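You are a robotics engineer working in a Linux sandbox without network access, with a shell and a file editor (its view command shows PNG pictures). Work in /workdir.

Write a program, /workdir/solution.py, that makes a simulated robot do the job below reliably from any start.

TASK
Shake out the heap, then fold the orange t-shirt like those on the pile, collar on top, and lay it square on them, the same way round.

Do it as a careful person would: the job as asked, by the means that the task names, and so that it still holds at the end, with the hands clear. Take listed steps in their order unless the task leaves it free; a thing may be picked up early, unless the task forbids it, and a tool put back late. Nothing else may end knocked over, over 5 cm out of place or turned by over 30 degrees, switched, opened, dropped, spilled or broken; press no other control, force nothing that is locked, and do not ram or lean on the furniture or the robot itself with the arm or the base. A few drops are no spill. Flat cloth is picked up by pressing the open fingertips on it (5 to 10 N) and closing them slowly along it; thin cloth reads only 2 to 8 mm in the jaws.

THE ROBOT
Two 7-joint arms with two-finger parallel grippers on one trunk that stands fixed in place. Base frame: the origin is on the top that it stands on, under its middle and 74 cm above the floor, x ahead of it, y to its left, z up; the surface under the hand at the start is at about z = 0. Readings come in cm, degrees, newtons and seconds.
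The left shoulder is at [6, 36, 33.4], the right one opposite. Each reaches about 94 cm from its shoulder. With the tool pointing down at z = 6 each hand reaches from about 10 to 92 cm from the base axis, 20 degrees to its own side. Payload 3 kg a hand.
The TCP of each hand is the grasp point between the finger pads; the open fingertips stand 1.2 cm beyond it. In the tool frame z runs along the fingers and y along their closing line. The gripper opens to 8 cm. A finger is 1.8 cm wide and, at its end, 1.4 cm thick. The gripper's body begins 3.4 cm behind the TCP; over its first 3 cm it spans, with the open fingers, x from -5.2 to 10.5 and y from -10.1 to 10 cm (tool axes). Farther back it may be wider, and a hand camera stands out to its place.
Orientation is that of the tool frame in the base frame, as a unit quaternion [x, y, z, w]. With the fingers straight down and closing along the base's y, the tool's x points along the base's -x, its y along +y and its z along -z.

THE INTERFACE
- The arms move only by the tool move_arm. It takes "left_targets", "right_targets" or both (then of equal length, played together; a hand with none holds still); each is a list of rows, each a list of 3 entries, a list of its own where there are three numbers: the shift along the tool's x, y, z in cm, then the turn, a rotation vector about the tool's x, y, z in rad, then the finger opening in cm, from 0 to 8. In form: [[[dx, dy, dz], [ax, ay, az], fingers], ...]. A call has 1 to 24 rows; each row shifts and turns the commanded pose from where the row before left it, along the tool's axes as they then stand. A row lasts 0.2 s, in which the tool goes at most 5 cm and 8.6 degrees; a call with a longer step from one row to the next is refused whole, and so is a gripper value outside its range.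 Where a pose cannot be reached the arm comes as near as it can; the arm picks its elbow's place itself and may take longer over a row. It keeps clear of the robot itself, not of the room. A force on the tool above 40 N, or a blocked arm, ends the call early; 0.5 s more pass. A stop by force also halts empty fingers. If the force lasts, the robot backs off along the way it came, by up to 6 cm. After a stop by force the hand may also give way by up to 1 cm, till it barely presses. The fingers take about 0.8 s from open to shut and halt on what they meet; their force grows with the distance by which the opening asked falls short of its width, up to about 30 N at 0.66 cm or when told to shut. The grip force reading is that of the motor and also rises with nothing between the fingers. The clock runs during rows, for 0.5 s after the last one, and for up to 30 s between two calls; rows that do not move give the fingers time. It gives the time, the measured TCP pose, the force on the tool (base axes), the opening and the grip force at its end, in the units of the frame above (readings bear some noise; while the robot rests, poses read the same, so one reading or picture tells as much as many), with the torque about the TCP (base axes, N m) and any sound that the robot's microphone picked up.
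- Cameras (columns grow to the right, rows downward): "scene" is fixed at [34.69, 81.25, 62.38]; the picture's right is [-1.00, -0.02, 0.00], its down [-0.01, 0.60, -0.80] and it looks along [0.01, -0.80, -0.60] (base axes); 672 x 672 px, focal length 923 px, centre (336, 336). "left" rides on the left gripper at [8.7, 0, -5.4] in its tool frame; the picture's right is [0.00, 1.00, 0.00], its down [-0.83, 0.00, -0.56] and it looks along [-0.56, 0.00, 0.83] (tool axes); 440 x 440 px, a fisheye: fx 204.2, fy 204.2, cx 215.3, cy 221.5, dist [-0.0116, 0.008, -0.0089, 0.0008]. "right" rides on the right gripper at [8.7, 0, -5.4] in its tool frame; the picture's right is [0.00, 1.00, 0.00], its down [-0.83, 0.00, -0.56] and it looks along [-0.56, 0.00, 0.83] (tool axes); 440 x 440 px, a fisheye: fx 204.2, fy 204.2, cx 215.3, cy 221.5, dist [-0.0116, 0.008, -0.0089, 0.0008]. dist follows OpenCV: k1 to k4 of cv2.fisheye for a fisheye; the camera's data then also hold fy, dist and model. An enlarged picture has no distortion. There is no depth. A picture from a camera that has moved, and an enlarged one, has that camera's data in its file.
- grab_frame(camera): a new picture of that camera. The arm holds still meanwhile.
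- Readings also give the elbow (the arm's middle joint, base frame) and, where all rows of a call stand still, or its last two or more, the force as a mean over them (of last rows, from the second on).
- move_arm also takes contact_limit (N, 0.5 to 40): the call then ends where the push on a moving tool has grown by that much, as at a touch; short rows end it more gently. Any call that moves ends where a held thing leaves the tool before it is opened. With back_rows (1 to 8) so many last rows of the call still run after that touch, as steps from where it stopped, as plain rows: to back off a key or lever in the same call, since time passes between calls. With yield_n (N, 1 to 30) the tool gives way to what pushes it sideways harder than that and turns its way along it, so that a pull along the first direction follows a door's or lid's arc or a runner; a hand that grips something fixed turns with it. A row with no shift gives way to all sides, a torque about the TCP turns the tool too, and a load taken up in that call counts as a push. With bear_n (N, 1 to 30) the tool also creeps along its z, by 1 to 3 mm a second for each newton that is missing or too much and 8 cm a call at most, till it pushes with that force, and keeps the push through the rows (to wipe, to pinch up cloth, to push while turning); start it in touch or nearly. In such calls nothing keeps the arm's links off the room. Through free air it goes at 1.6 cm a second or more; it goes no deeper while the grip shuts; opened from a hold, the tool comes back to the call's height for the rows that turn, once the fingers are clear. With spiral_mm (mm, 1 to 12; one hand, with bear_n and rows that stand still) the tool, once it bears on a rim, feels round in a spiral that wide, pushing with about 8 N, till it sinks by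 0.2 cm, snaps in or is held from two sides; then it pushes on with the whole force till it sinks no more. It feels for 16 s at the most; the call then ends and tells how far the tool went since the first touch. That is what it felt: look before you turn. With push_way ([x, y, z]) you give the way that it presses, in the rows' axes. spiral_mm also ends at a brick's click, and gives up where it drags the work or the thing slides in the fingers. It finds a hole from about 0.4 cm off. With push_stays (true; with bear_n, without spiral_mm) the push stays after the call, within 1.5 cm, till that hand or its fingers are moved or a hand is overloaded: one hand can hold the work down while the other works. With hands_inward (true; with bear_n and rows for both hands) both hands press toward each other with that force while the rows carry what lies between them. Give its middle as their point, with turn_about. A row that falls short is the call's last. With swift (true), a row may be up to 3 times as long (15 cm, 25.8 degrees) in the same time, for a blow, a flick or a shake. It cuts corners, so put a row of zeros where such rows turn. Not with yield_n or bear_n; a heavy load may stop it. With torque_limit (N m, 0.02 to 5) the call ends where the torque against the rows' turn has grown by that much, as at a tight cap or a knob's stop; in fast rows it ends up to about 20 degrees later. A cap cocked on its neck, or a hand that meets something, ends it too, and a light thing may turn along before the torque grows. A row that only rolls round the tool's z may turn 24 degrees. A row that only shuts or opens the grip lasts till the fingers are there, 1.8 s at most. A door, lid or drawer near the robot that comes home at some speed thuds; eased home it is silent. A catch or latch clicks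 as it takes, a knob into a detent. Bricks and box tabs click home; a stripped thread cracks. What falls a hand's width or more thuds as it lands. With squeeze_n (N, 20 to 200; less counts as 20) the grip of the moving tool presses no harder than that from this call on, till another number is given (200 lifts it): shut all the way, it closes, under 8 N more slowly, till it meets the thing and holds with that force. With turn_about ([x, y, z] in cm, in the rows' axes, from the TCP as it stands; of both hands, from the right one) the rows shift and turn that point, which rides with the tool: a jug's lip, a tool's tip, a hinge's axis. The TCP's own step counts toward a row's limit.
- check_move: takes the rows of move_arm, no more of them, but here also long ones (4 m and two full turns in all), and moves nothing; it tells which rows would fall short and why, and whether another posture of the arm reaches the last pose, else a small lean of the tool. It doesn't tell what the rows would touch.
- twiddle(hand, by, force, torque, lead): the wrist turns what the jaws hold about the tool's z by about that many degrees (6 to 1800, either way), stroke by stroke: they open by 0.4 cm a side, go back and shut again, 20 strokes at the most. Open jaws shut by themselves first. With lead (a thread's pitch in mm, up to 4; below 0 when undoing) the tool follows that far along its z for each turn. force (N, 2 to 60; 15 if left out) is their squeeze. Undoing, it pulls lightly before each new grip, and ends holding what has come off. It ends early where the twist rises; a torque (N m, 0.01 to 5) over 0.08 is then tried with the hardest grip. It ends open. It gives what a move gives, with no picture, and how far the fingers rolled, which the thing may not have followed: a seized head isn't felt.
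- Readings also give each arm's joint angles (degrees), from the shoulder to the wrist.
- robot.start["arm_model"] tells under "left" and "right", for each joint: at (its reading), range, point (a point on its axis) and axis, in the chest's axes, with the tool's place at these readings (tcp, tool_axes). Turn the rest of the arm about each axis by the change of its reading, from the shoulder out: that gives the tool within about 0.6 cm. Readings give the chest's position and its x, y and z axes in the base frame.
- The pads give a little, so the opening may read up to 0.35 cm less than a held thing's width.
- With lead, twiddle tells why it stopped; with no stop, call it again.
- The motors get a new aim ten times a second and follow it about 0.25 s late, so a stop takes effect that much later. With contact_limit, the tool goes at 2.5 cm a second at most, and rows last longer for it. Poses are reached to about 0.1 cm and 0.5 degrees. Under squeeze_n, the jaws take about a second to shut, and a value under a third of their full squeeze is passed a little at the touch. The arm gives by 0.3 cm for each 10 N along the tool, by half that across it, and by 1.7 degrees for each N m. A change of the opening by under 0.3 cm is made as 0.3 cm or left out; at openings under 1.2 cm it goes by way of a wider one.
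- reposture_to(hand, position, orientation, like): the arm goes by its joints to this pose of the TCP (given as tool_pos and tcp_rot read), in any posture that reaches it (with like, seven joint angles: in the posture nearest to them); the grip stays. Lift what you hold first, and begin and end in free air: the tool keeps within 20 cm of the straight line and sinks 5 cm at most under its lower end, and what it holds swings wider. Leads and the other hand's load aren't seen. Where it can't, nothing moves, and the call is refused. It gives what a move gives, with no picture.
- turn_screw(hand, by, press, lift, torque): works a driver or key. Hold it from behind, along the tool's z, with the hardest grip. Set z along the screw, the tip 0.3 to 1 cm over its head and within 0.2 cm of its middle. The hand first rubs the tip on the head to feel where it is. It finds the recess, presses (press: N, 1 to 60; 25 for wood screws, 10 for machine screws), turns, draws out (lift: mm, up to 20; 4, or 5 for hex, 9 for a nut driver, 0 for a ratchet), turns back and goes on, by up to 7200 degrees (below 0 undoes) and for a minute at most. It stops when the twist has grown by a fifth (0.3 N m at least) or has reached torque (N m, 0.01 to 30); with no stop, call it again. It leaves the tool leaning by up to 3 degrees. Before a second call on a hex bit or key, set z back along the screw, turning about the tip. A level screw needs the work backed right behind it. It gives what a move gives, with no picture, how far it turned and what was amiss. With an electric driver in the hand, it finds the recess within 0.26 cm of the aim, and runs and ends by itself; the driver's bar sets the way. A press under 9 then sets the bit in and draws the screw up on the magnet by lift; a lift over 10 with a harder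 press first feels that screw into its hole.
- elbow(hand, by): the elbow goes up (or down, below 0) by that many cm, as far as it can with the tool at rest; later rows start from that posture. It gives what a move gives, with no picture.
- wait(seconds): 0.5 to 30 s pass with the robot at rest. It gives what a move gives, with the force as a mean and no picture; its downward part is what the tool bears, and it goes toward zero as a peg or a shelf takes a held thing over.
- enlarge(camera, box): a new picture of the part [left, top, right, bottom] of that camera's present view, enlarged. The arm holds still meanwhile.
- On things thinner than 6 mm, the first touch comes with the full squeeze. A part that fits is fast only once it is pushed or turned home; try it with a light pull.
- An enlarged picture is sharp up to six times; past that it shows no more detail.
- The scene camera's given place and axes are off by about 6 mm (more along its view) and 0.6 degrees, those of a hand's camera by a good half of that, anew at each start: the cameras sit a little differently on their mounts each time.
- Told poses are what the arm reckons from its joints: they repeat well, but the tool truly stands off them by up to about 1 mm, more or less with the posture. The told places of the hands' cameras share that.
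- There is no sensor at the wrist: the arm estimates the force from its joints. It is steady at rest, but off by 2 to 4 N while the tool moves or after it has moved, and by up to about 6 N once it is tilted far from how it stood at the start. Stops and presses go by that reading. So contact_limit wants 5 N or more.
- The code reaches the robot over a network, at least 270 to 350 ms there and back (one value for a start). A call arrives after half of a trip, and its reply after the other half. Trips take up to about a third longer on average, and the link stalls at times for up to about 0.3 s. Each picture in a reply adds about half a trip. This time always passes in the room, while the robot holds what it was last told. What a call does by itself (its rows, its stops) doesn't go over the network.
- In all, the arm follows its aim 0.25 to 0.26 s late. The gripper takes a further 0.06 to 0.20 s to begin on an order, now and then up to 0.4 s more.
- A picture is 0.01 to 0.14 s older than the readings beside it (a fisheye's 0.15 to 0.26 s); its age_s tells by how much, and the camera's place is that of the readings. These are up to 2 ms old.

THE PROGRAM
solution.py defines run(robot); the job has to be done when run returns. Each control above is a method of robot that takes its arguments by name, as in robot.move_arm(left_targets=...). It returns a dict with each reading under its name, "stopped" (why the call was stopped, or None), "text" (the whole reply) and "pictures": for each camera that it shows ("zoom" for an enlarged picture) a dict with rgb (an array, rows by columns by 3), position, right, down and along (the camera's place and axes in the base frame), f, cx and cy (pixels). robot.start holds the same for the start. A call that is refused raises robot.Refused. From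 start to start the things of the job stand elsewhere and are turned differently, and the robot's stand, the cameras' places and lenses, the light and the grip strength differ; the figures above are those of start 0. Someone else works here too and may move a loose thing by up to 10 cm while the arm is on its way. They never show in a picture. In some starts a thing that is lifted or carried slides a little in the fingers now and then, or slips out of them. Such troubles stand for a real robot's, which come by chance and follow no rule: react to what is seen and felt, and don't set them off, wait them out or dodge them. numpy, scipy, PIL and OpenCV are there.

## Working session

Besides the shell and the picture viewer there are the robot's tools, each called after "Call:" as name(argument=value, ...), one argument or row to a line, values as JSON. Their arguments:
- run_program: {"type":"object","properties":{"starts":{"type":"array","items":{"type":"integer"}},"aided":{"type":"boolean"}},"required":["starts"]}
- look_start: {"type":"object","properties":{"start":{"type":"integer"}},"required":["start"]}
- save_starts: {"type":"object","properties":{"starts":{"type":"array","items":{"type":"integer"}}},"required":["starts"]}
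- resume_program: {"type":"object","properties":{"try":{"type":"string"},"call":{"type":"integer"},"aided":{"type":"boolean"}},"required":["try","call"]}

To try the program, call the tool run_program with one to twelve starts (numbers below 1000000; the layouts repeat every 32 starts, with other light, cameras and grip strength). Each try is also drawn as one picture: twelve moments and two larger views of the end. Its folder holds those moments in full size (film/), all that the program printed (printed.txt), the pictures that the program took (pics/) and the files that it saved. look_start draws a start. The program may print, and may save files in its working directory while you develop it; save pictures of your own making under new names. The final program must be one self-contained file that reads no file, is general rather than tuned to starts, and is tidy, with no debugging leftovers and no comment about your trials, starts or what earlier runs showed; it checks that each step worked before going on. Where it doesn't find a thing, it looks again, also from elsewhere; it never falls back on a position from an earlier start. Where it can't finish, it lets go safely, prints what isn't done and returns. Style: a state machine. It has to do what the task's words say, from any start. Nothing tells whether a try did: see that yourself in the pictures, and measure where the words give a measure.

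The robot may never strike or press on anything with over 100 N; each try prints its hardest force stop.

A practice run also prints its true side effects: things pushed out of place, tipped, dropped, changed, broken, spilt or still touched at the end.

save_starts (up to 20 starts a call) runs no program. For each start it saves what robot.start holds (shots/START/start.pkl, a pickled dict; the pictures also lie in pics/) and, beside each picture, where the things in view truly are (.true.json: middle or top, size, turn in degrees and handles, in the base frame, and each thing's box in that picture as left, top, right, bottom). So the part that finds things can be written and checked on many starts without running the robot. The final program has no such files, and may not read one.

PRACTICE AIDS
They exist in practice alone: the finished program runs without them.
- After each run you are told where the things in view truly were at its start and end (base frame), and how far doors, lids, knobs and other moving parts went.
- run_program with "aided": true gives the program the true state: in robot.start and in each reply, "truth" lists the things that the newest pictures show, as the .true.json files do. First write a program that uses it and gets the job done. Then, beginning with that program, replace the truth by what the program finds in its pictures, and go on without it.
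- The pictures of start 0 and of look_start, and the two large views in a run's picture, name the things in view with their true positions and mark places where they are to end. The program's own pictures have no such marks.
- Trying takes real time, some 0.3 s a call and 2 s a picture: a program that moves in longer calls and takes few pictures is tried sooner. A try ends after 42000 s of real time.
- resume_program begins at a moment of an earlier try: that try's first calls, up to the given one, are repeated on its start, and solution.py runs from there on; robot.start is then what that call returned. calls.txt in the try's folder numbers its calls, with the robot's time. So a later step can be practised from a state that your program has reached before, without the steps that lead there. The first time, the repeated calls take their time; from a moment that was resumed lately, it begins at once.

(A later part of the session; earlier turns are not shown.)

```bash
cd /workdir && sed -n 1,330p src/d_task.py
```

```text
# ---------------------------------------------------------------- the job

PRESS_HEIGHT = 2.3
EDGE_BITE = 1.0         # how far inside an edge the open jaws are centred
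EDGE_DRIFT = 1.6        # their shift while closing, which keeps the finger on the cloth still
END_BITE = 4.8          # how much of a thick pack's end is gathered between the jaws
FOLD_SHIFT = 1.6        # how far that grip moves a fold toward its upper half
HEM_MARGIN = 1.7        # how far above the hem the shirt's sides are taken to spread it
HEM_ROOM = 9.0          # what jaws that close along the shirt need between its hem and the wall
SPLAY = 25.0            # how far the wrists of two hands side by side lean apart
PILE_RIM = 0.7          # the lower shirts stand out of the top one by this much
TIME_FOR_FRESH_STARTS = 650.0
TIME_LIMIT = 1000.0


def closing_along(way):
    """The yaw at which the fingers close along this direction."""
    return bearing(way) - 90


def turns_of(yaws):
    """Every way round that the hands can be turned with their fingers closing along the same lines."""
    choices = [[wrapped(yaw, 180) + half_turn for half_turn in (-180, 0, 180)] for yaw in yaws.values()]
    return [dict(zip(yaws, choice)) for choice in product(*choices)]


def pair(x, y, z, span, yaws):
    """A step with the closed hands side by side, span apart."""
    return {h: Aim(vec(x, y + SIDE[h] * span / 2, z), yaws[h], 0.0) for h in HANDS}


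def arc(starts, ends, count, rise=0.75):
    """Steps that swing held cloth over a fold line, from the start aims to the end aims."""
    steps = []
    for angle in np.pi * np.arange(1, count + 1) / count:
        step = {}
        for hand, end in ends.items():
            chord = end.place - starts[hand].place
            place = starts[hand].place + chord * (1 - np.cos(angle)) / 2
            step[hand] = end.to(place + [0, 0, rise * np.linalg.norm(chord) / 2 * np.sin(angle)])
        steps.append(step)
    return steps


class Job:
    """The state machine: each state is a method that returns the next state's name.

    Every state that handles the shirt is followed by one that looks at the outcome and chooses the next.
    """
    LOOKING_STATES = ("survey", "inspect", "inspect_sides", "inspect_packet", "check")

    def __init__(self, robot):
        self.arms = Arms(robot)
        self.room = self.arms.room
        self.table_colours = {hand: PlanView(robot.start["pictures"][hand], 0, (22, 48, -10, 50)).table_colour
                              for hand in HANDS}
        self.start_picture = robot.start["pictures"]["right"]
        self.shirt_near = vec(38, 28)
        self.shirt = self.ends = self.hem = self.spread = self.packet = self.handle = self.side = None
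        self.strip_length = 0.0
        self.history = []       # the steps carried out since the shirt was last hung up by one corner
        self.trail = []         # the way that the hands have come with the cloth
        self.last_look = "survey"
        self.troubles = 0
        self.left_to_do = "the shirt is not shaken out, folded or laid on the pile"

    # ------------------------------------------------------------ looking

    def view(self, hand, picture, height, box=None):
        box = box or (2, self.room.wall - 0.5, self.room.right + 0.5, self.room.left - 0.5)
        return PlanView(picture, height, box, self.table_colours[hand])

    def lookout(self, over):
        return Aim(vec(np.clip(over[0] + 4, 34, self.room.wall - 13), over[1], 38), 0.0, 8.0, (10.0, 0.0))

    def out_of_the_way(self, hand, ys):
        """Where a hand waits while the other one works at these distances to the left."""
        y = SIDE[hand] * max(np.max(SIDE[hand] * np.asarray(ys)) + 29, 20)
        return self.lookout((32, np.clip(y, self.room.right + 14, self.room.left - 4)))

    def go_look(self, hand, over):
        """Takes one camera over a place, and the other hand out of its way."""
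        y = np.clip(over[1], self.room.right + 16, self.room.left - 14)
        goal = {hand: self.lookout((over[0], y)), OTHER[hand]: self.out_of_the_way(OTHER[hand], y)}
        if any(np.linalg.norm(goal[h].place - self.arms.place(h)) > 3 or abs(self.arms.aims[h].yaw) > 5
               for h in HANDS):
            self.travel(goal)

    def travel(self, goal):
        """Moves empty hands through the air; when their ways cross, one after the other."""
        self.arms.raise_elbows()
        here = self.arms.aims
        clear = {h: here[h].to(at(here[h].place, max(here[h].place[2], 13))) for h in HANDS}
        over = {h: aim.to(at(aim.place, max(aim.place[2], 13))) for h, aim in goal.items()}
        routes = [[clear, over]]
        routes += [[clear, {first: over[first]}, over] for first in HANDS]
        routes += [[clear, {first: over[first].to(over[first].place + [0, 14 * SIDE[first], 8])},
                    {OTHER[first]: over[OTHER[first]]}, over] for first in HANDS]
        least = self.room.effort([clear, over])
        efforts = []
        for route in routes:
            efforts.append(self.room.effort(self.arms.track(route, 8.0)[1:]))
            if efforts[-1] < least + 6:
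                break
        self.arms.move(routes[int(np.argmin(efforts))], mind_elbows=True)

    def orange_things(self, hand, picture, height):
        view = self.view(hand, picture, height)
        shapes = view.blobs(view.orange(), 60)
        return [shape for shape in shapes
                if shape.area > 220 or all(np.linalg.norm(shape.centre - pot) > 9 for pot in self.room.pots)]

    def find_shirt(self, height=0.6):
        """The shirt's outline, seen from straight above."""
        places = [self.shirt_near, vec(36, 30), vec(36, 0), vec(36, -32), vec(56, 10)]
        centred = False
        while places:
            over = places.pop(0)
            hand = "left" if over[1] > -12 else "right"
            self.go_look(hand, over)
            shapes = self.orange_things(hand, self.arms.picture(hand), height)
            if not shapes:
                continue
            self.shirt_near = shapes[0].centre
            if not centred and np.linalg.norm(self.lookout(self.shirt_near).place - self.arms.place(hand)) > 7:
                places.insert(0, self.shirt_near)
                centred = True
                continue
            rim = shapes[0].outline[::8]
            rim = rim + 2.5 * (rim - self.shirt_near) / np.linalg.norm(rim - self.shirt_near, axis=1)[:, None]
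            picture = self.arms.picture(hand, np.c_[rim, np.full(len(rim), height)])
            self.shirt = (self.orange_things(hand, picture, height) or shapes)[0]
            return self.shirt
        raise Trouble("the orange shirt is nowhere to be seen")

    def find_pile(self):
        """Measures the pile and notes the pots beside it."""
        known = [self.room.pile.centre] if self.room.pile else []
        for over in known + [vec(34, -32), vec(50, -40), vec(30, -15), vec(36, 20)]:
            hand = "right" if over[1] < 10 else "left"
            self.go_look(hand, over)
            picture = self.arms.picture(hand)
            pile = find_pile(self.view(hand, picture, PILE_HEIGHT - 0.2))
            if pile:
                self.room.pile = pile
                tops = self.view(hand, picture, POT_HEIGHT - 2)
                self.room.pots = [shape.centre for shape in tops.blobs(tops.orange(), 50)
                                  if shape.area < 220 and shape.centre[1] < pile.centre[1]]
                return pile
        raise Trouble("the pile is nowhere to be seen")

    def pile_edge(self, near=0.0, far=200.0):
        """How far to the left the pile reaches between these distances from the robot."""
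        pile = self.room.pile
        side = np.array([pile.place(a * pile.length, b * pile.width)
                         for a in np.linspace(-0.52, 0.52, 15) for b in np.linspace(-0.5, 0.56, 9)])
        return max(side[(side[:, 0] > near) & (side[:, 0] < far), 1], default=-60.0)

    def off_the_pile(self, place, way):
        """The first place along this way where open fingers have room beside the pile, unless it lies on it."""
        pile = self.room.pile
        places = [place + step * way for step in range(5)]
        return next((p for p in places if pile.covers(p) or pile.excess(p) > 4), places[-1])

    def fold_line(self, down):
        """How far from the middle the sides are folded. The lower half is a little narrower, to stay hidden."""
        return (self.room.pile.width + PILE_RIM) / 2 - np.interp(down, [CUFF_DOWN, SHIRT_LENGTH], [-0.15, 0.7])

    def room_at_the_hem(self):
        return self.room.wall - self.spread.place(self.spread.length, 0)[0]

    def lowest_grip(self, margin):
        """How far down the shirt its sides are taken: above a turned-back hem, and this far from the wall."""
        length = self.spread.length
        return min(length - max(2.5, (SHIRT_LENGTH - length) / 2), self.room.wall - margin - self.spread.top[0])

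    def edge(self, side, ideal, first, last):
        """Of the points between first and last that lie about farthest out on a side, the one nearest to ideal.

        All are distances down from the collar; the point comes as its distances down and out.
        """
        outline = self.shirt.outline
        down, aside = self.spread.local(outline)
        aside = np.where((down > first) & (down < last), SIDE[side] * aside, -100)
        by_the_pile = np.array([self.room.pile.excess(point) < 3.5 for point in outline])
        index = np.argmin(np.abs(down - ideal) - 0.5 * aside + 100 * (aside < aside.max() - 3) + 20 * by_the_pile)
        return down[index], aside[index]

    def overhangs(self, side, margin=5.0, cuff=CUFF_DOWN):
        """Where to take the hem's part and the sleeve's part of a side, if they lie well beyond the fold line."""
        lowest = self.lowest_grip(margin)
        points = [self.edge(side, lowest, ARMPIT_DOWN + 3, lowest + 0.3), self.edge(side, cuff, 0, ARMPIT_DOWN)]
        return [(down, aside) for down, aside in points if aside > self.fold_line(down) + 1.5]

    def end_grips(self, middle, way, span, height, lean):
        """Grips, still without a yaw, for the end of a thick pack that faces this way.

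        One finger of each hand stands on the pack and stays there; the other one comes from beyond its end.
        """
        across = leftward(left_of(way))
        ahead, aside = ((self.shirt.outline - middle) @ np.stack([way, across], 1)).T
        off_line = {h: np.maximum(np.abs(aside - SIDE[h] * span / 2) - 0.9, 0) for h in HANDS}
        ends = {h: ahead[np.argmax(ahead - 20 * off_line[h])] for h in HANDS}
        anchor = min(ends.values()) - END_BITE
        gaps = {h: min(ends[h] + 1.1 - anchor, 8.0) for h in HANDS}
        return {h: Aim(at(middle + (anchor + gaps[h] / 2) * way + SIDE[h] * span / 2 * across, height), 0.0, gaps[h],
                       tuple(SPLAY * SIDE[h] * across + lean * way), True, (0.4 - gaps[h] / 2) * way) for h in HANDS}

    # ------------------------------------------------------------ handling

    def with_idle_hand(self, plan):
        """A plan (a list of steps) completed by a waiting place for the hand that it doesn't use."""
        idle = {OTHER[h]: self.out_of_the_way(OTHER[h], [step[h].place[1] for step in plan])
                for h in plan[0] if OTHER[h] not in plan[0]}
        return [{**step, **idle} for step in plan]

    def easiest(self, plans, drawbacks=None):
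        """The plan that strains the arms least; after trouble, the runners-up get their turn."""
        efforts = np.array([self.room.effort(self.with_idle_hand(plan)) for plan in plans])
        if not plans or efforts.min() >= IMPOSSIBLE:
            raise Trouble("the hands have no room to take the shirt there")
        efforts += [sum(abs(aim.yaw) for aim in plan[0].values()) / 200 for plan in plans]
        efforts += drawbacks or 0
        good = [index for index in np.argsort(efforts) if efforts[index] < efforts.min() + 10 + 20 * self.troubles]
        return plans[good[self.troubles % len(good)]]

    def take(self, plan, least=0.0, force=7.0):
        """Pinches the cloth at a plan's first step, makes sure that every hand has some, and lifts it off.

        At the first go, it has to be at least that thick.
        """
        for _ in range(3):
            for hand in plan[0]:
                if self.arms.twist(hand) > 60:
                    # There the upper arm stands upright, and can roll back without a swing of the elbow.
                    self.go_look(hand, (32, -7 * SIDE[hand]))
            self.travel(self.with_idle_hand(plan)[0])
            if max(map(self.arms.twist, plan[0])) <= 60:
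                break
        if min(self.arms.pinch(plan[0], force).values()) < max(0.08, least * (not self.troubles)):
            raise Trouble("a pinch caught too little cloth")
        self.trail = [{h: self.arms.aims[h].to(self.arms.place(h) + [0, 0, 1.2]) for h in plan[0]}]
        with suppress(Trouble):
            self.arms.move(self.trail, keep_lean=True)

    def carry(self, steps, slack=1.5, **options):
        """Moves with the cloth held, to within slack of the last step, and makes sure that it is still held."""
        hands = list(self.trail[0])
        self.trail += [{h: step[h] for h in hands} for step in steps]
        for tries_left in (2, 1, 0):
            try:
                self.arms.move(steps, **options)
                break
            except Trouble as trouble:
                misses = [max(np.linalg.norm(self.arms.place(h) - step[h].place) for h in hands) for step in steps]
                if misses[-1] < slack:
                    break
                if not (tries_left and isinstance(trouble, FellShort)):
                    raise
                steps = steps[np.argmin(misses) + (min(misses) < 6):] or steps[-1:]
        if any(self.arms.gap(hand) < 0.05 for hand in hands):
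            raise Trouble("the cloth slipped out of the fingers")

    def let_go(self, hands, opening=3.0, stroke=(0, 0)):
        """Opens the hands, strokes the cloth that they held flat, draws the fingers out, and lifts them."""
        arms, self.trail = self.arms, []
        ways_out = {}
        for hand in hands:
            # Back along the fingers, but no nearer to the other hand.
            back, inward = -arms.axes(hand)[:, 2], at(unit((arms.place(OTHER[hand]) - arms.place(hand))[:2]), 0)
            ways_out[hand] = back - max(back @ inward, 0) * inward
        with suppress(Trouble):
            arms.move([{**{h: arms.aims[h].to(arms.place(h) + out * ways_out[h] + share * at(stroke, 0), gap=opening)
                           for h in hands}, "rows": rows}
                       for out, share, rows in ((0.2, 0, 3), (0.7, 0.2, 1), (0.7, 1, 2), (4.5, 1, 1))], keep_lean=True)
        if any(arms.gap(hand) < opening / 2 for hand in hands):
            arms.move([{h: arms.aims[h].to(arms.place(h), gap=opening) for h in hands}], keep_lean=True)
        with suppress(Trouble):
            arms.move([{h: arms.aims[h].to(arms.place(h) + [0, 0, 6], lean=tuple(arms.lean(h))) for h in hands}])

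    def shake(self):
        held = {hand: self.arms.aims[hand] for hand in self.trail[0]}
        jerks = [{h: aim.to(aim.place - [0, 0, dip]) for h, aim in held.items()} for dip in (9, 9, 0, 0) * 2]
        self.arms.move(jerks, speed=12.0, keep_lean=True, swift=True)

    def is_late(self):
        return self.arms.readings["time_s"] > TIME_FOR_FRESH_STARTS

    def start_afresh(self, handle):
        """Has the shirt hung up again by the corner near this place."""
        self.handle = handle
        self.left_to_do = "the shirt is not folded or laid on the pile"
        return "hang"

    # ------------------------------------------------------------ states: shaking out

    def survey(self):
        """Finds the walls, the table's edge and the pile."""
        self.arms.move([{h: aim.to(at(aim.place, 38)) for h, aim in self.arms.aims.items()}], keep_lean=True)
        x, y, _ = self.start_picture["position"]
        self.room.wall = table_end(self.view("right", self.start_picture, 0, (x - 5, 110, y - 15, y + 15)),
                                   0, 1) or self.room.wall
        self.go_look("right", (32, -30))
        left, right = (self.arms.picture(hand) for hand in HANDS)
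        self.room.wall = table_end(self.view("right", right, 0, (25, 110, -22, 8)), 0, 1) or self.room.wall
        self.room.left = table_end(self.view("left", left, 0, (16, 45, 20, 100)), 1, 1) or self.room.left
        self.room.right = -100.0
        beyond_pile = self.find_pile().corners()[:, 1].min() - 3
        self.room.right = table_end(self.view("right", right, 0, (14, 45, -100, beyond_pile)), 1, -1) or -60.0
        shapes = self.orange_things("left", left, 3.0)
        if shapes:
            self.shirt_near = shapes[0].centre
        return "inspect"

    def inspect(self):
        """Looks how the shirt lies, and chooses what brings it nearer to lying open."""
        shirt = self.find_shirt()
        if not self.history:
            return "hang"
        just_hung = self.history[-1] == "hang"
        self.hem = find_hem(shirt)
        if self.hem and not just_hung and self.troubles <= 3:
            return "spread_out"
        self.ends = far_ends(shirt) if just_hung else next_ends(shirt)
        # It is drawn out to its full length only if it hung by a cuff or by a corner of the hem.
        long_enough = np.linalg.norm(self.ends[0] - self.ends[1]) > (40 if just_hung else 28)
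        if long_enough and self.history.count("shake_open") < 4 and self.troubles <= 7:
            return "shake_open"
        return self.start_afresh(far_ends(shirt)[0])
```

```bash
cd /workdir && sed -n 330,760p src/d_task.py
```

```text
        return self.start_afresh(far_ends(shirt)[0])

    def hang(self):
        """Lifts the shirt by one corner, shakes it, and draws it out along the table."""
        x, end = min(38.0, self.room.wall - 19), max(-18.0, self.pile_edge(20, 48) + 7)
        corners = flaps(self.shirt)
        if self.handle is not None:
            corners.sort(key=lambda flap: np.linalg.norm(flap[0] - self.handle))
        plans, drawbacks = [], []
        for rank, (corner, along, inward) in enumerate(corners[:3]):
            grip = corner + 2.3 * along + 1.3 * inward
            height = PRESS_HEIGHT + 1.0 * bool(self.history) + PILE_HEIGHT * self.room.pile.covers(grip)
            above = np.maximum(grip + 8 * unit(self.shirt.centre - corner), [32, -100])
            turn = wrapped(90 - bearing(self.shirt.centre - corner))
            for hand, share in product(HANDS, (1, 0)):
                for yaws in turns_of({hand: closing_along(along)}):
                    first, last = yaws[hand], yaws[hand] + share * turn
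                    plans.append([{hand: Aim(at(grip, height), first, 3.0, tuple(-15 * inward), exact=True)},
                                  {hand: Aim(at(grip, 22), first, 0.0)}, {hand: Aim(at(above, 55), last, 0.0)},
                                  {hand: Aim(vec(x, end + 36, 57), last, 0.0)}, {hand: Aim(vec(x, end, 3), last, 0.0)}])
                    drawbacks.append((30 if self.handle is None else 150) * rank + 6 * (1 - share))
        plan = self.easiest(plans, drawbacks)
        hanging, drawn_out = plan[-2:]
        self.take(plan)
        self.history, self.handle = [], None
        self.carry(plan[1:-1], mind_elbows=True)
        self.shake()
        self.carry([{h: aim.to(aim.place + [0, 2, -12]) for h, aim in hanging.items()},
                    {h: aim.to(aim.place + [0, 2, 6]) for h, aim in drawn_out.items()}, drawn_out])
        self.let_go(drawn_out)
        self.shirt_near = vec(x, end + 22)
        return "inspect"

    def shake_open(self):
        """Holds the shirt up by two ends, shakes it open, and lays it down with its lower end to the wall."""
        ends = dict(zip(HANDS, self.ends))
        inward = {h: self.shirt.inward(ends[h]) for h in HANDS}
        grips = {h: self.off_the_pile(ends[h] + 2.4 * inward[h], inward[h]) for h in HANDS}
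        # Close to the wall, there is room only for the gripper's narrow side.
        closing = {h: bearing(inward[h]) if grips[h][0] < self.room.wall - 9.5 else 0.0 for h in HANDS}
        span = min(np.linalg.norm(grips["left"] - grips["right"]) + 0.5, SLEEVE_SPAN - 3)
        turns = {h: wrapped(-SIDE[h] * 90 - bearing(inward[h])) for h in HANDS}
        y = max(0.0, self.pile_edge() + 22)
        far = min(54.0, self.room.wall - 9)

        def plan_for(yaws, share, near):
            after = {h: yaws[h] + share * turns[h] for h in HANDS}
            lay = [(far - 5, 50), (far, 35), (near, max(near + 33 - far, 7)), (near, 7)]
            return ([{h: Aim(at(grips[h], PRESS_HEIGHT), yaws[h], 4.0, exact=True) for h in HANDS}]
                    + [pair(x, y, z, span, after) for x, z in lay])

        choices = list(product(turns_of(closing), (1, 0.4), (0, 3, 6)))
        plan = self.easiest([plan_for(yaws, share, max(far - 24, 22) + more) for yaws, share, more in choices],
                            [20 * (1 - share) + 3 * more for _, share, more in choices])
        self.take(plan)
        self.carry([{h: aim.to(at(aim.place, 20), gap=0.0) for h, aim in plan[0].items()}, plan[1]],
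                   mind_elbows=True)
        self.shake()
        self.carry(plan[2:])
        self.let_go(HANDS)
        self.shirt_near = vec(far - 14, y)
        return "inspect"

    def spread_out(self):
        """Shakes the shirt by its sides at the hem, and spreads it back up with the collar toward the robot.

        The collar touches down near the robot, and is drawn along a little so that it lies flat.
        """
        hem, outline, wall = self.hem, self.shirt.outline, self.room.wall
        outward = {h: SIDE[h] * leftward(left_of(hem.up)) for h in HANDS}
        # Near the wall the sides are taken higher up: the fingers need room, and so does the collar by the mast.
        farthest = hem.middle[0] + abs(hem.up[1]) * hem.width / 2
        margin = max(HEM_MARGIN, farthest + 4.5 - wall, SHIRT_LENGTH + 11.5 - wall)
        grips = {}
        for hand in HANDS:
            beside = hem.middle + margin * hem.up + (hem.width / 2 + 1) * outward[hand]
            grips[hand] = outline[np.argmin(np.linalg.norm(outline - beside, axis=1))] - EDGE_BITE * outward[hand]
        span = np.linalg.norm(grips["left"] - grips["right"]) - 2 * EDGE_DRIFT + 0.7
        turn = wrapped(90 - bearing(outward["left"]))
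        hang = SHIRT_LENGTH - margin - 1.8
        far = min(np.clip(wall - HEM_ROOM - 3.5, 50.5, 60), wall - max(4.3, margin + 0.5))

        def plan_for(yaws, near):
            y = max(0.0, self.pile_edge() + 20, self.pile_edge(near + 8, near + 32) + 26.5)
            swing = [(max(29 - near, 12), 13), (3, 4), (0, 2), (5, -2.5), (13, -9)]
            lay = [(near + x, hang + z) for x, z in swing] + [(far, 3.0), (far, 2.6)]
            return ([{h: Aim(at(grips[h], PRESS_HEIGHT), yaws[h], 3.5, exact=True, drift=-EDGE_DRIFT * outward[h])
                      for h in HANDS}] + [pair(x, y, z, span, {h: yaws[h] + turn for h in HANDS}) for x, z in lay])

        choices = list(product(turns_of(dict.fromkeys(HANDS, closing_along(outward["left"]))), (0, 1.5, 3, 5, 8)))
        plan = self.easiest([plan_for(yaws, max(7.0, far - hang - 7) + more) for yaws, more in choices],
                            [5 * more for _, more in choices])
        self.take(plan)
        self.carry([{h: aim.to(at(self.arms.place(h)[:2] + 6 * hem.up, 22), gap=0.0,
                               yaw=(aim.yaw + plan[1][h].yaw) / 2) for h, aim in plan[0].items()}, plan[1]],
                   mind_elbows=True)
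        self.shake()
        self.carry([plan[2], {**plan[3], "rows": 3}, {**plan[3], "rows": 2}], slack=6.0, speed=3.5)
        self.carry(plan[4:], slack=6.0, speed=9.5, swift=True)
        self.let_go(HANDS)
        self.spread = Spread(np.mean([plan[-1][h].place[:2] for h in HANDS], 0) - [hang, 0], vec(1, 0))
        self.shirt_near = self.spread.place(SHIRT_LENGTH / 2, 0)
        self.left_to_do = "the shirt is not folded or laid on the pile"
        return "inspect_sides"

    # ------------------------------------------------------------ states: folding

    def inspect_sides(self):
        """Looks at the shirt lying back up, and chooses whether to lay it anew or what to fold."""
        since_laid = list(takewhile(lambda step: step != "spread_out", self.history[::-1]))
        folds = {side: since_laid.count(f"fold_side {side}") for side in HANDS}
        shirt = self.find_shirt(0.6 + 0.15 * sum(map(bool, folds.values())))
        reach = {side: self.fold_line(SHIRT_LENGTH) if folds[side] else SHIRT_HALF_WIDTH - 0.5 for side in HANDS}
        self.spread = spread = fit_spread(shirt, self.spread, (reach["left"] - reach["right"]) / 2)
        self.shirt_near = spread.place(spread.length / 2, 0)
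        if find_sun(shirt) is not None and not since_laid:
            return self.start_afresh(spread.place(CUFF_DOWN, CUFF_ASIDE))
        if spread.length < 30 or abs(bearing(spread.down)) > 20 or self.troubles > 3:
            return self.start_afresh(spread.place(CUFF_DOWN, -CUFF_ASIDE))
        crumpled = shirt.area < 0.8 * SHIRT_AREA
        if not since_laid and (crumpled or not spread.collar_shows or abs(bearing(spread.down)) > 9):
            self.hem = find_hem(shirt) or Hem(spread.place(spread.length, 0), -spread.down, 2 * SHIRT_HALF_WIDTH)
            if self.history.count("spread_out") < 3 - crumpled:
                return "spread_out"
            if crumpled:
                return self.start_afresh(spread.place(CUFF_DOWN, -CUFF_ASIDE))
        if "draw_in" not in since_laid:
            self.strip_length = spread.length
            for self.side in HANDS:
                if self.overhangs(self.side) and folds[self.side] < 3:
                    return "fold_side"
        return "draw_in" if self.room_at_the_hem() < HEM_ROOM and since_laid.count("draw_in") < 3 else "fold_hem"

    def fold_side(self):
        """Folds what lies beyond one side's fold line onto the back, one hand at the hem and one at the cuff."""
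        spread, way = self.spread, SIDE[self.side]

        def plan_for(points, yaws):
            grips, ends = {}, {}
            for hand, (down, aside) in points.items():
                # Part of the flap goes into the roll of the fold, which is looser where one hand works alone.
                line, alone = self.fold_line(down), len(points) == 1
                end = line - max((0.88 - 0.03 * way) * (aside - EDGE_BITE - EDGE_DRIFT - line) + 1.8 * alone, 2.6)
                grips[hand] = Aim(at(spread.place(down, way * (aside - EDGE_BITE)), PRESS_HEIGHT), yaws[hand], 3.5,
                                  exact=True, drift=-EDGE_DRIFT * way * left_of(spread.down))
                ends[hand] = Aim(at(spread.place(down, way * end), 2.8 - 0.2 * way), yaws[hand], 0.0)
            return [grips] + arc(grips, ends, 2)

        # Where the hem lies close to the wall, the hands may take the side higher up.
        higher = [(6, CUFF_DOWN), (7, CUFF_DOWN), (7, 10), (8, 10)] if self.room_at_the_hem() < 5 else []
        parts = len(self.overhangs(self.side))
        plans, drawbacks = [], []
        for rank, (margin, cuff) in enumerate([(5, CUFF_DOWN)] + higher):
            points = self.overhangs(self.side, margin, cuff)
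            for hands in [("left",), ("right",), *permutations(HANDS)][:2 * len(points)]:
                for yaws in turns_of(dict.fromkeys(hands, bearing(spread.down))):
                    plans.append(plan_for(dict(zip(hands, points)), yaws))
                    drawbacks.append(45 * (parts - len(hands)) + 2 * rank)
        plan = self.easiest(plans, drawbacks)
        self.take(plan)
        self.carry(arc(self.arms.aims, plan[-1], 8))
        self.let_go(plan[0])
        return "inspect_sides"

    def draw_in(self):
        """Draws the strip's end away from the wall by its sides. That leaves a wave in it, and room behind the hem."""
        spread, shift = self.spread, HEM_ROOM + 2.2 - self.room_at_the_hem()

        def plan_for(skew, down, yaws):
            """The jaws close askew, since the two grippers have no room in line."""
            grips, ends = {}, {}
            for hand in HANDS:
                drift = -SIDE[hand] * left_of(heading(bearing(spread.down) + skew))
                edge = self.edge(hand, down, down - 1, down + 1)[1]
                place = spread.place(down - drift @ spread.down, SIDE[hand] * (edge - 0.9))
                grips[hand] = Aim(at(place, 2.7), yaws[hand], 5.0, (0, 15 * SIDE[hand]), True, drift)
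                ends[hand] = grips[hand].to(at(place + drift - shift * spread.down, 3.2), gap=0.0)
            return [grips] + arc(grips, ends, 2)

        lowest = min(spread.length - 8, self.room.wall - 11 - spread.top[0])
        choices = [(skew, lowest - less, yaws) for skew, less in product((-42, 42, -28, 28), (0, 2))
                   for yaws in turns_of(dict.fromkeys(HANDS, bearing(spread.down) + skew))]
        plan = self.easiest([plan_for(*choice) for choice in choices], [2 * (lowest - down) for _, down, _ in choices])
        self.take(plan, force=8.0)
        self.carry(arc(self.arms.aims, plan[-1], 6), speed=3.0)
        self.let_go(HANDS)
        return "inspect_sides"

    def fold_hem(self):
        """Takes the strip by its end, and folds its lower half up over the back."""
        spread, pile = self.spread, self.room.pile
        low, wave = spread.length - END_BITE, max(self.strip_length - spread.length, 0)
        edges = [self.edge(h, low, low - 1, low + 1)[1] for h in HANDS]
        span = np.clip(sum(edges) - 4.6, 11.5, 13)
        end = self.end_grips(spread.place(low, (edges[0] - edges[1]) / 2), spread.down, span, 2.7, 0)
        taken = np.mean([spread.local(grip.place[:2] + grip.drift)[0] for grip in end.values()]) + 0.88 * wave
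        landing = pile.length + SHIRT_LENGTH / 2 + 4.2 - taken

        def plan_for(yaws):
            grips = {h: replace(grip, yaw=yaws[h]) for h, grip in end.items()}
            ends = {h: Aim(at(spread.place(landing, SIDE[h] * (span / 2 + 0.4)), 4.4), yaws[h], 0.0,
                           tuple(SPLAY * SIDE[h] * left_of(spread.down) + 15 * spread.down)) for h in HANDS}
            return [grips] + arc(grips, ends, 2)

        plan = self.easiest([plan_for(yaws) for yaws in turns_of(dict.fromkeys(HANDS, closing_along(spread.down)))])
        self.take(plan, least=0.2, force=8.0)
        # The hands rise until a wave in the strip is taken up, and then follow the same arc as without one.
        taut = {h: aim.to(aim.place + at(wave * spread.down, 0)) for h, aim in self.arms.aims.items()}
        self.carry([step for step in arc(taut, plan[-1], 14) if step["left"].place[0] < self.arms.place("left")[0]],
                   speed=4.0)
        self.let_go(HANDS, 4.0, -4.5 * spread.down)
        self.shirt_near = spread.place(pile.length / 2, 0)
        self.left_to_do = "the shirt is folded but not laid on the pile"
        return "inspect_packet"

    # ------------------------------------------------------------ states: laying it on the pile

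    def inspect_packet(self):
        """Measures the pile once more, and the folded shirt lying face down."""
        with suppress(Trouble):
            self.find_pile()
        pile, shirt = self.room.pile, self.find_shirt(1.3)
        self.packet = packet = box_around(shirt, -self.spread.down)
        if pile.covers(packet.centre):
            return "check"
        if packet.length > 30 and self.history.count("fold_hem") < 3:
            return "inspect_sides"
        fits = abs(packet.length + FOLD_SHIFT - pile.length - PILE_RIM) < 3.5 and abs(packet.width - pile.width) < 4
        straight = packet.excess(shirt.outline) < 2.2 and -packet.forward @ self.spread.down > heading(10)[0]
        if fits and (straight or self.is_late()) and self.troubles <= 3:
            return "stack"
        return self.start_afresh(packet.place(-packet.length / 2, -packet.width / 2))

    def stack(self):
        """Lifts the folded shirt by its fold, and lays it on the pile collar first, which turns its front up.

        Where the hands reach that far, the collar touches down beyond its place, so that the front is drawn smooth.
        """
        packet, pile = self.packet, self.room.pile
        floor = PILE_HEIGHT * pile.covers(packet.centre)
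        # What counts is the length from the collar to the fold. A hem that lies beyond the collar is drawn back.
        upper_half = self.spread.local(packet.place(-packet.length / 2, 0))[0]
        length = packet.length + (1.2 if floor else np.clip(upper_half - packet.length, -2.5, 1) + 0.5)
        span, hang = np.clip(packet.width - 4.8, 12, 13.5), length - 1.4
        across = leftward(left_of(packet.forward))
        fold = self.end_grips(packet.centre, -packet.forward, span, floor + 2.8, 5 if floor else 10)
        turn = wrapped(bearing(pile.forward) - bearing(packet.forward), 180)

        def over_pile(ahead, z, yaws):
            return {h: Aim(at(pile.place(ahead, SIDE[h] * (span / 2 + 0.4)), PILE_HEIGHT + z), yaws[h] + turn, 0.0,
                           tuple(SPLAY * SIDE[h] * left_of(pile.forward))) for h in HANDS}

        def plans_for(yaws):
            grips = {h: replace(grip, yaw=yaws[h]) for h, grip in fold.items()}
            lift = [{h: aim.to(at(aim.place[:2] + aim.drift + back * packet.forward + 0.4 * SIDE[h] * across, z),
                               gap=0.0, lean=tuple(SPLAY * SIDE[h] * across)) for h, aim in grips.items()}
                    for back, z in ((1.5, floor + 10), (6.5, floor + 19), (3.5, PILE_HEIGHT + hang + 3.5))]
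            short = next((short for short in np.arange(0, 6, 0.5)
                          if self.room.effort([over_pile(length / 2 + 3.5 - short, hang + 0.5, yaws)]) < 40), 6)
            far, near = length / 2 + 3.5 - short, 5.3 - length / 2 - np.clip(short - 2.2, 0, 1.0)
            back = max(2.5 - short, 1.0)
            lay = [(far, hang + 3.2), (far, hang + 0.5), (far - back, hang - 1.7), (far - back - 7, hang - 8.7)]
            return [([grips] + lift + [over_pile(ahead, z, yaws) for ahead, z in
                                       lay + [(near + 2.8 + early, 5.6 + early), (near + early, 3.2 + early)]],
                     5 * early + 8 * short) for early in (0, 1.3, 2.6, 4)]

        choices = [choice for yaws in turns_of(dict.fromkeys(HANDS, closing_along(packet.forward)))
                   for choice in plans_for(yaws)]
        plan = self.easiest(*zip(*choices))
        self.take(plan, least=0.55, force=9.0)
        self.carry(plan[1:5], slack=3.0, speed=4.0, mind_elbows=True)
        self.carry(plan[5:], slack=4.0, speed=3.0)
        self.shirt_near, self.last_look = pile.centre, "check"
        self.let_go(HANDS, 3.5, -3 * pile.forward)
        return "check"

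    def check(self):
        """Compares the laid shirt with the pile under it."""
        pile = self.room.pile
        shirt = with_print(self.find_shirt(PILE_HEIGHT + 1.0))
        self.packet = laid = box_around(shirt, pile.forward)
        sizes = vec(laid.length - pile.length, laid.width - pile.width) - PILE_RIM
        edges = np.abs(pile.local(laid.centre)) + np.abs(sizes) / 2
        showing = max((laid.excess(part.outline) for part in shirt.view.blobs(shirt.view.teal(), 10)), default=0.0)
        askew = abs(wrapped(bearing(laid.forward) - bearing(pile.forward)))
        # The print lies at its place only if the front is smooth and the collar is neither bent down nor aside.
        sun = find_sun(shirt)
        smooth = sun is not None and np.abs(laid.local(sun) - [laid.length / 2 - SUN_DOWN, 0]).max() < 1.8
        collar = find_collar(shirt, -laid.forward)
        centred = collar is None or abs(laid.local(collar)[1]) < 2.3
        neat = smooth and centred and np.abs(sizes).max() < 2.2 and laid.excess(shirt.outline) < 1.5
        lays = self.history.count("stack")
        if neat and max(*edges, showing) < (2.0 if lays < 2 else 2.4) and askew < 8:
            self.left_to_do = None
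            return "done"
        self.left_to_do = "the shirt does not lie neat and square on the pile"
        if neat and lays < 3 and self.troubles < 3:
            return "stack"
        if self.is_late():
            return "done"
        return self.start_afresh(laid.place(-laid.length / 2, laid.width / 2))

    # ------------------------------------------------------------ states: trouble

    def recover(self):
        """Takes whatever is still held back the way it came, lets go, and has the shirt looked at again."""
        trail, self.trail = self.trail, []
        if trail and any(self.arms.gap(hand) > 0.05 for hand in trail[0]):
            reached = np.argmin([sum(np.linalg.norm(aim.place - self.arms.place(h)) for h, aim in step.items())
                                 for step in trail])
            self.arms.move(trail[max(reached - 1, 0)::-1])
        busy = [hand for hand in HANDS if self.arms.gap(hand) < 2.5 or self.arms.place(hand)[2] < 10]
        if busy:
            with suppress(Trouble):
                eased = {h: self.arms.aims[h].to(self.arms.place(h) + [0, 0, 1]) for h in busy}
                self.arms.move([eased], keep_lean=True)
            self.let_go(busy)
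        return self.last_look

    def give_up(self):
        """Opens the hands where they are and lifts them clear."""
        for hand in HANDS:
            with suppress(Trouble):
                self.let_go([hand])
        return "done"

    def run(self, state="survey"):
        while state != "done":
            if state in self.LOOKING_STATES:
                self.last_look = state
                if self.troubles > 12 or (self.arms.readings["time_s"] > TIME_LIMIT and state != "check"):
                    state = "give_up"
            try:
                following = getattr(self, state)()
                if state not in self.LOOKING_STATES and state != "recover":
                    self.history.append(f"{state} {self.side}" if state == "fold_side" else state)
                    self.troubles = 0
            except Trouble as trouble:
                print(f"{state}: {trouble}")
                self.troubles += 1
                following = "recover" if self.troubles <= 14 else "give_up"
            state = following
        print(f"Not done: {self.left_to_do}." if self.left_to_do else "The shirt lies folded on the pile.")


def run(robot):
    Job(robot).run()
```

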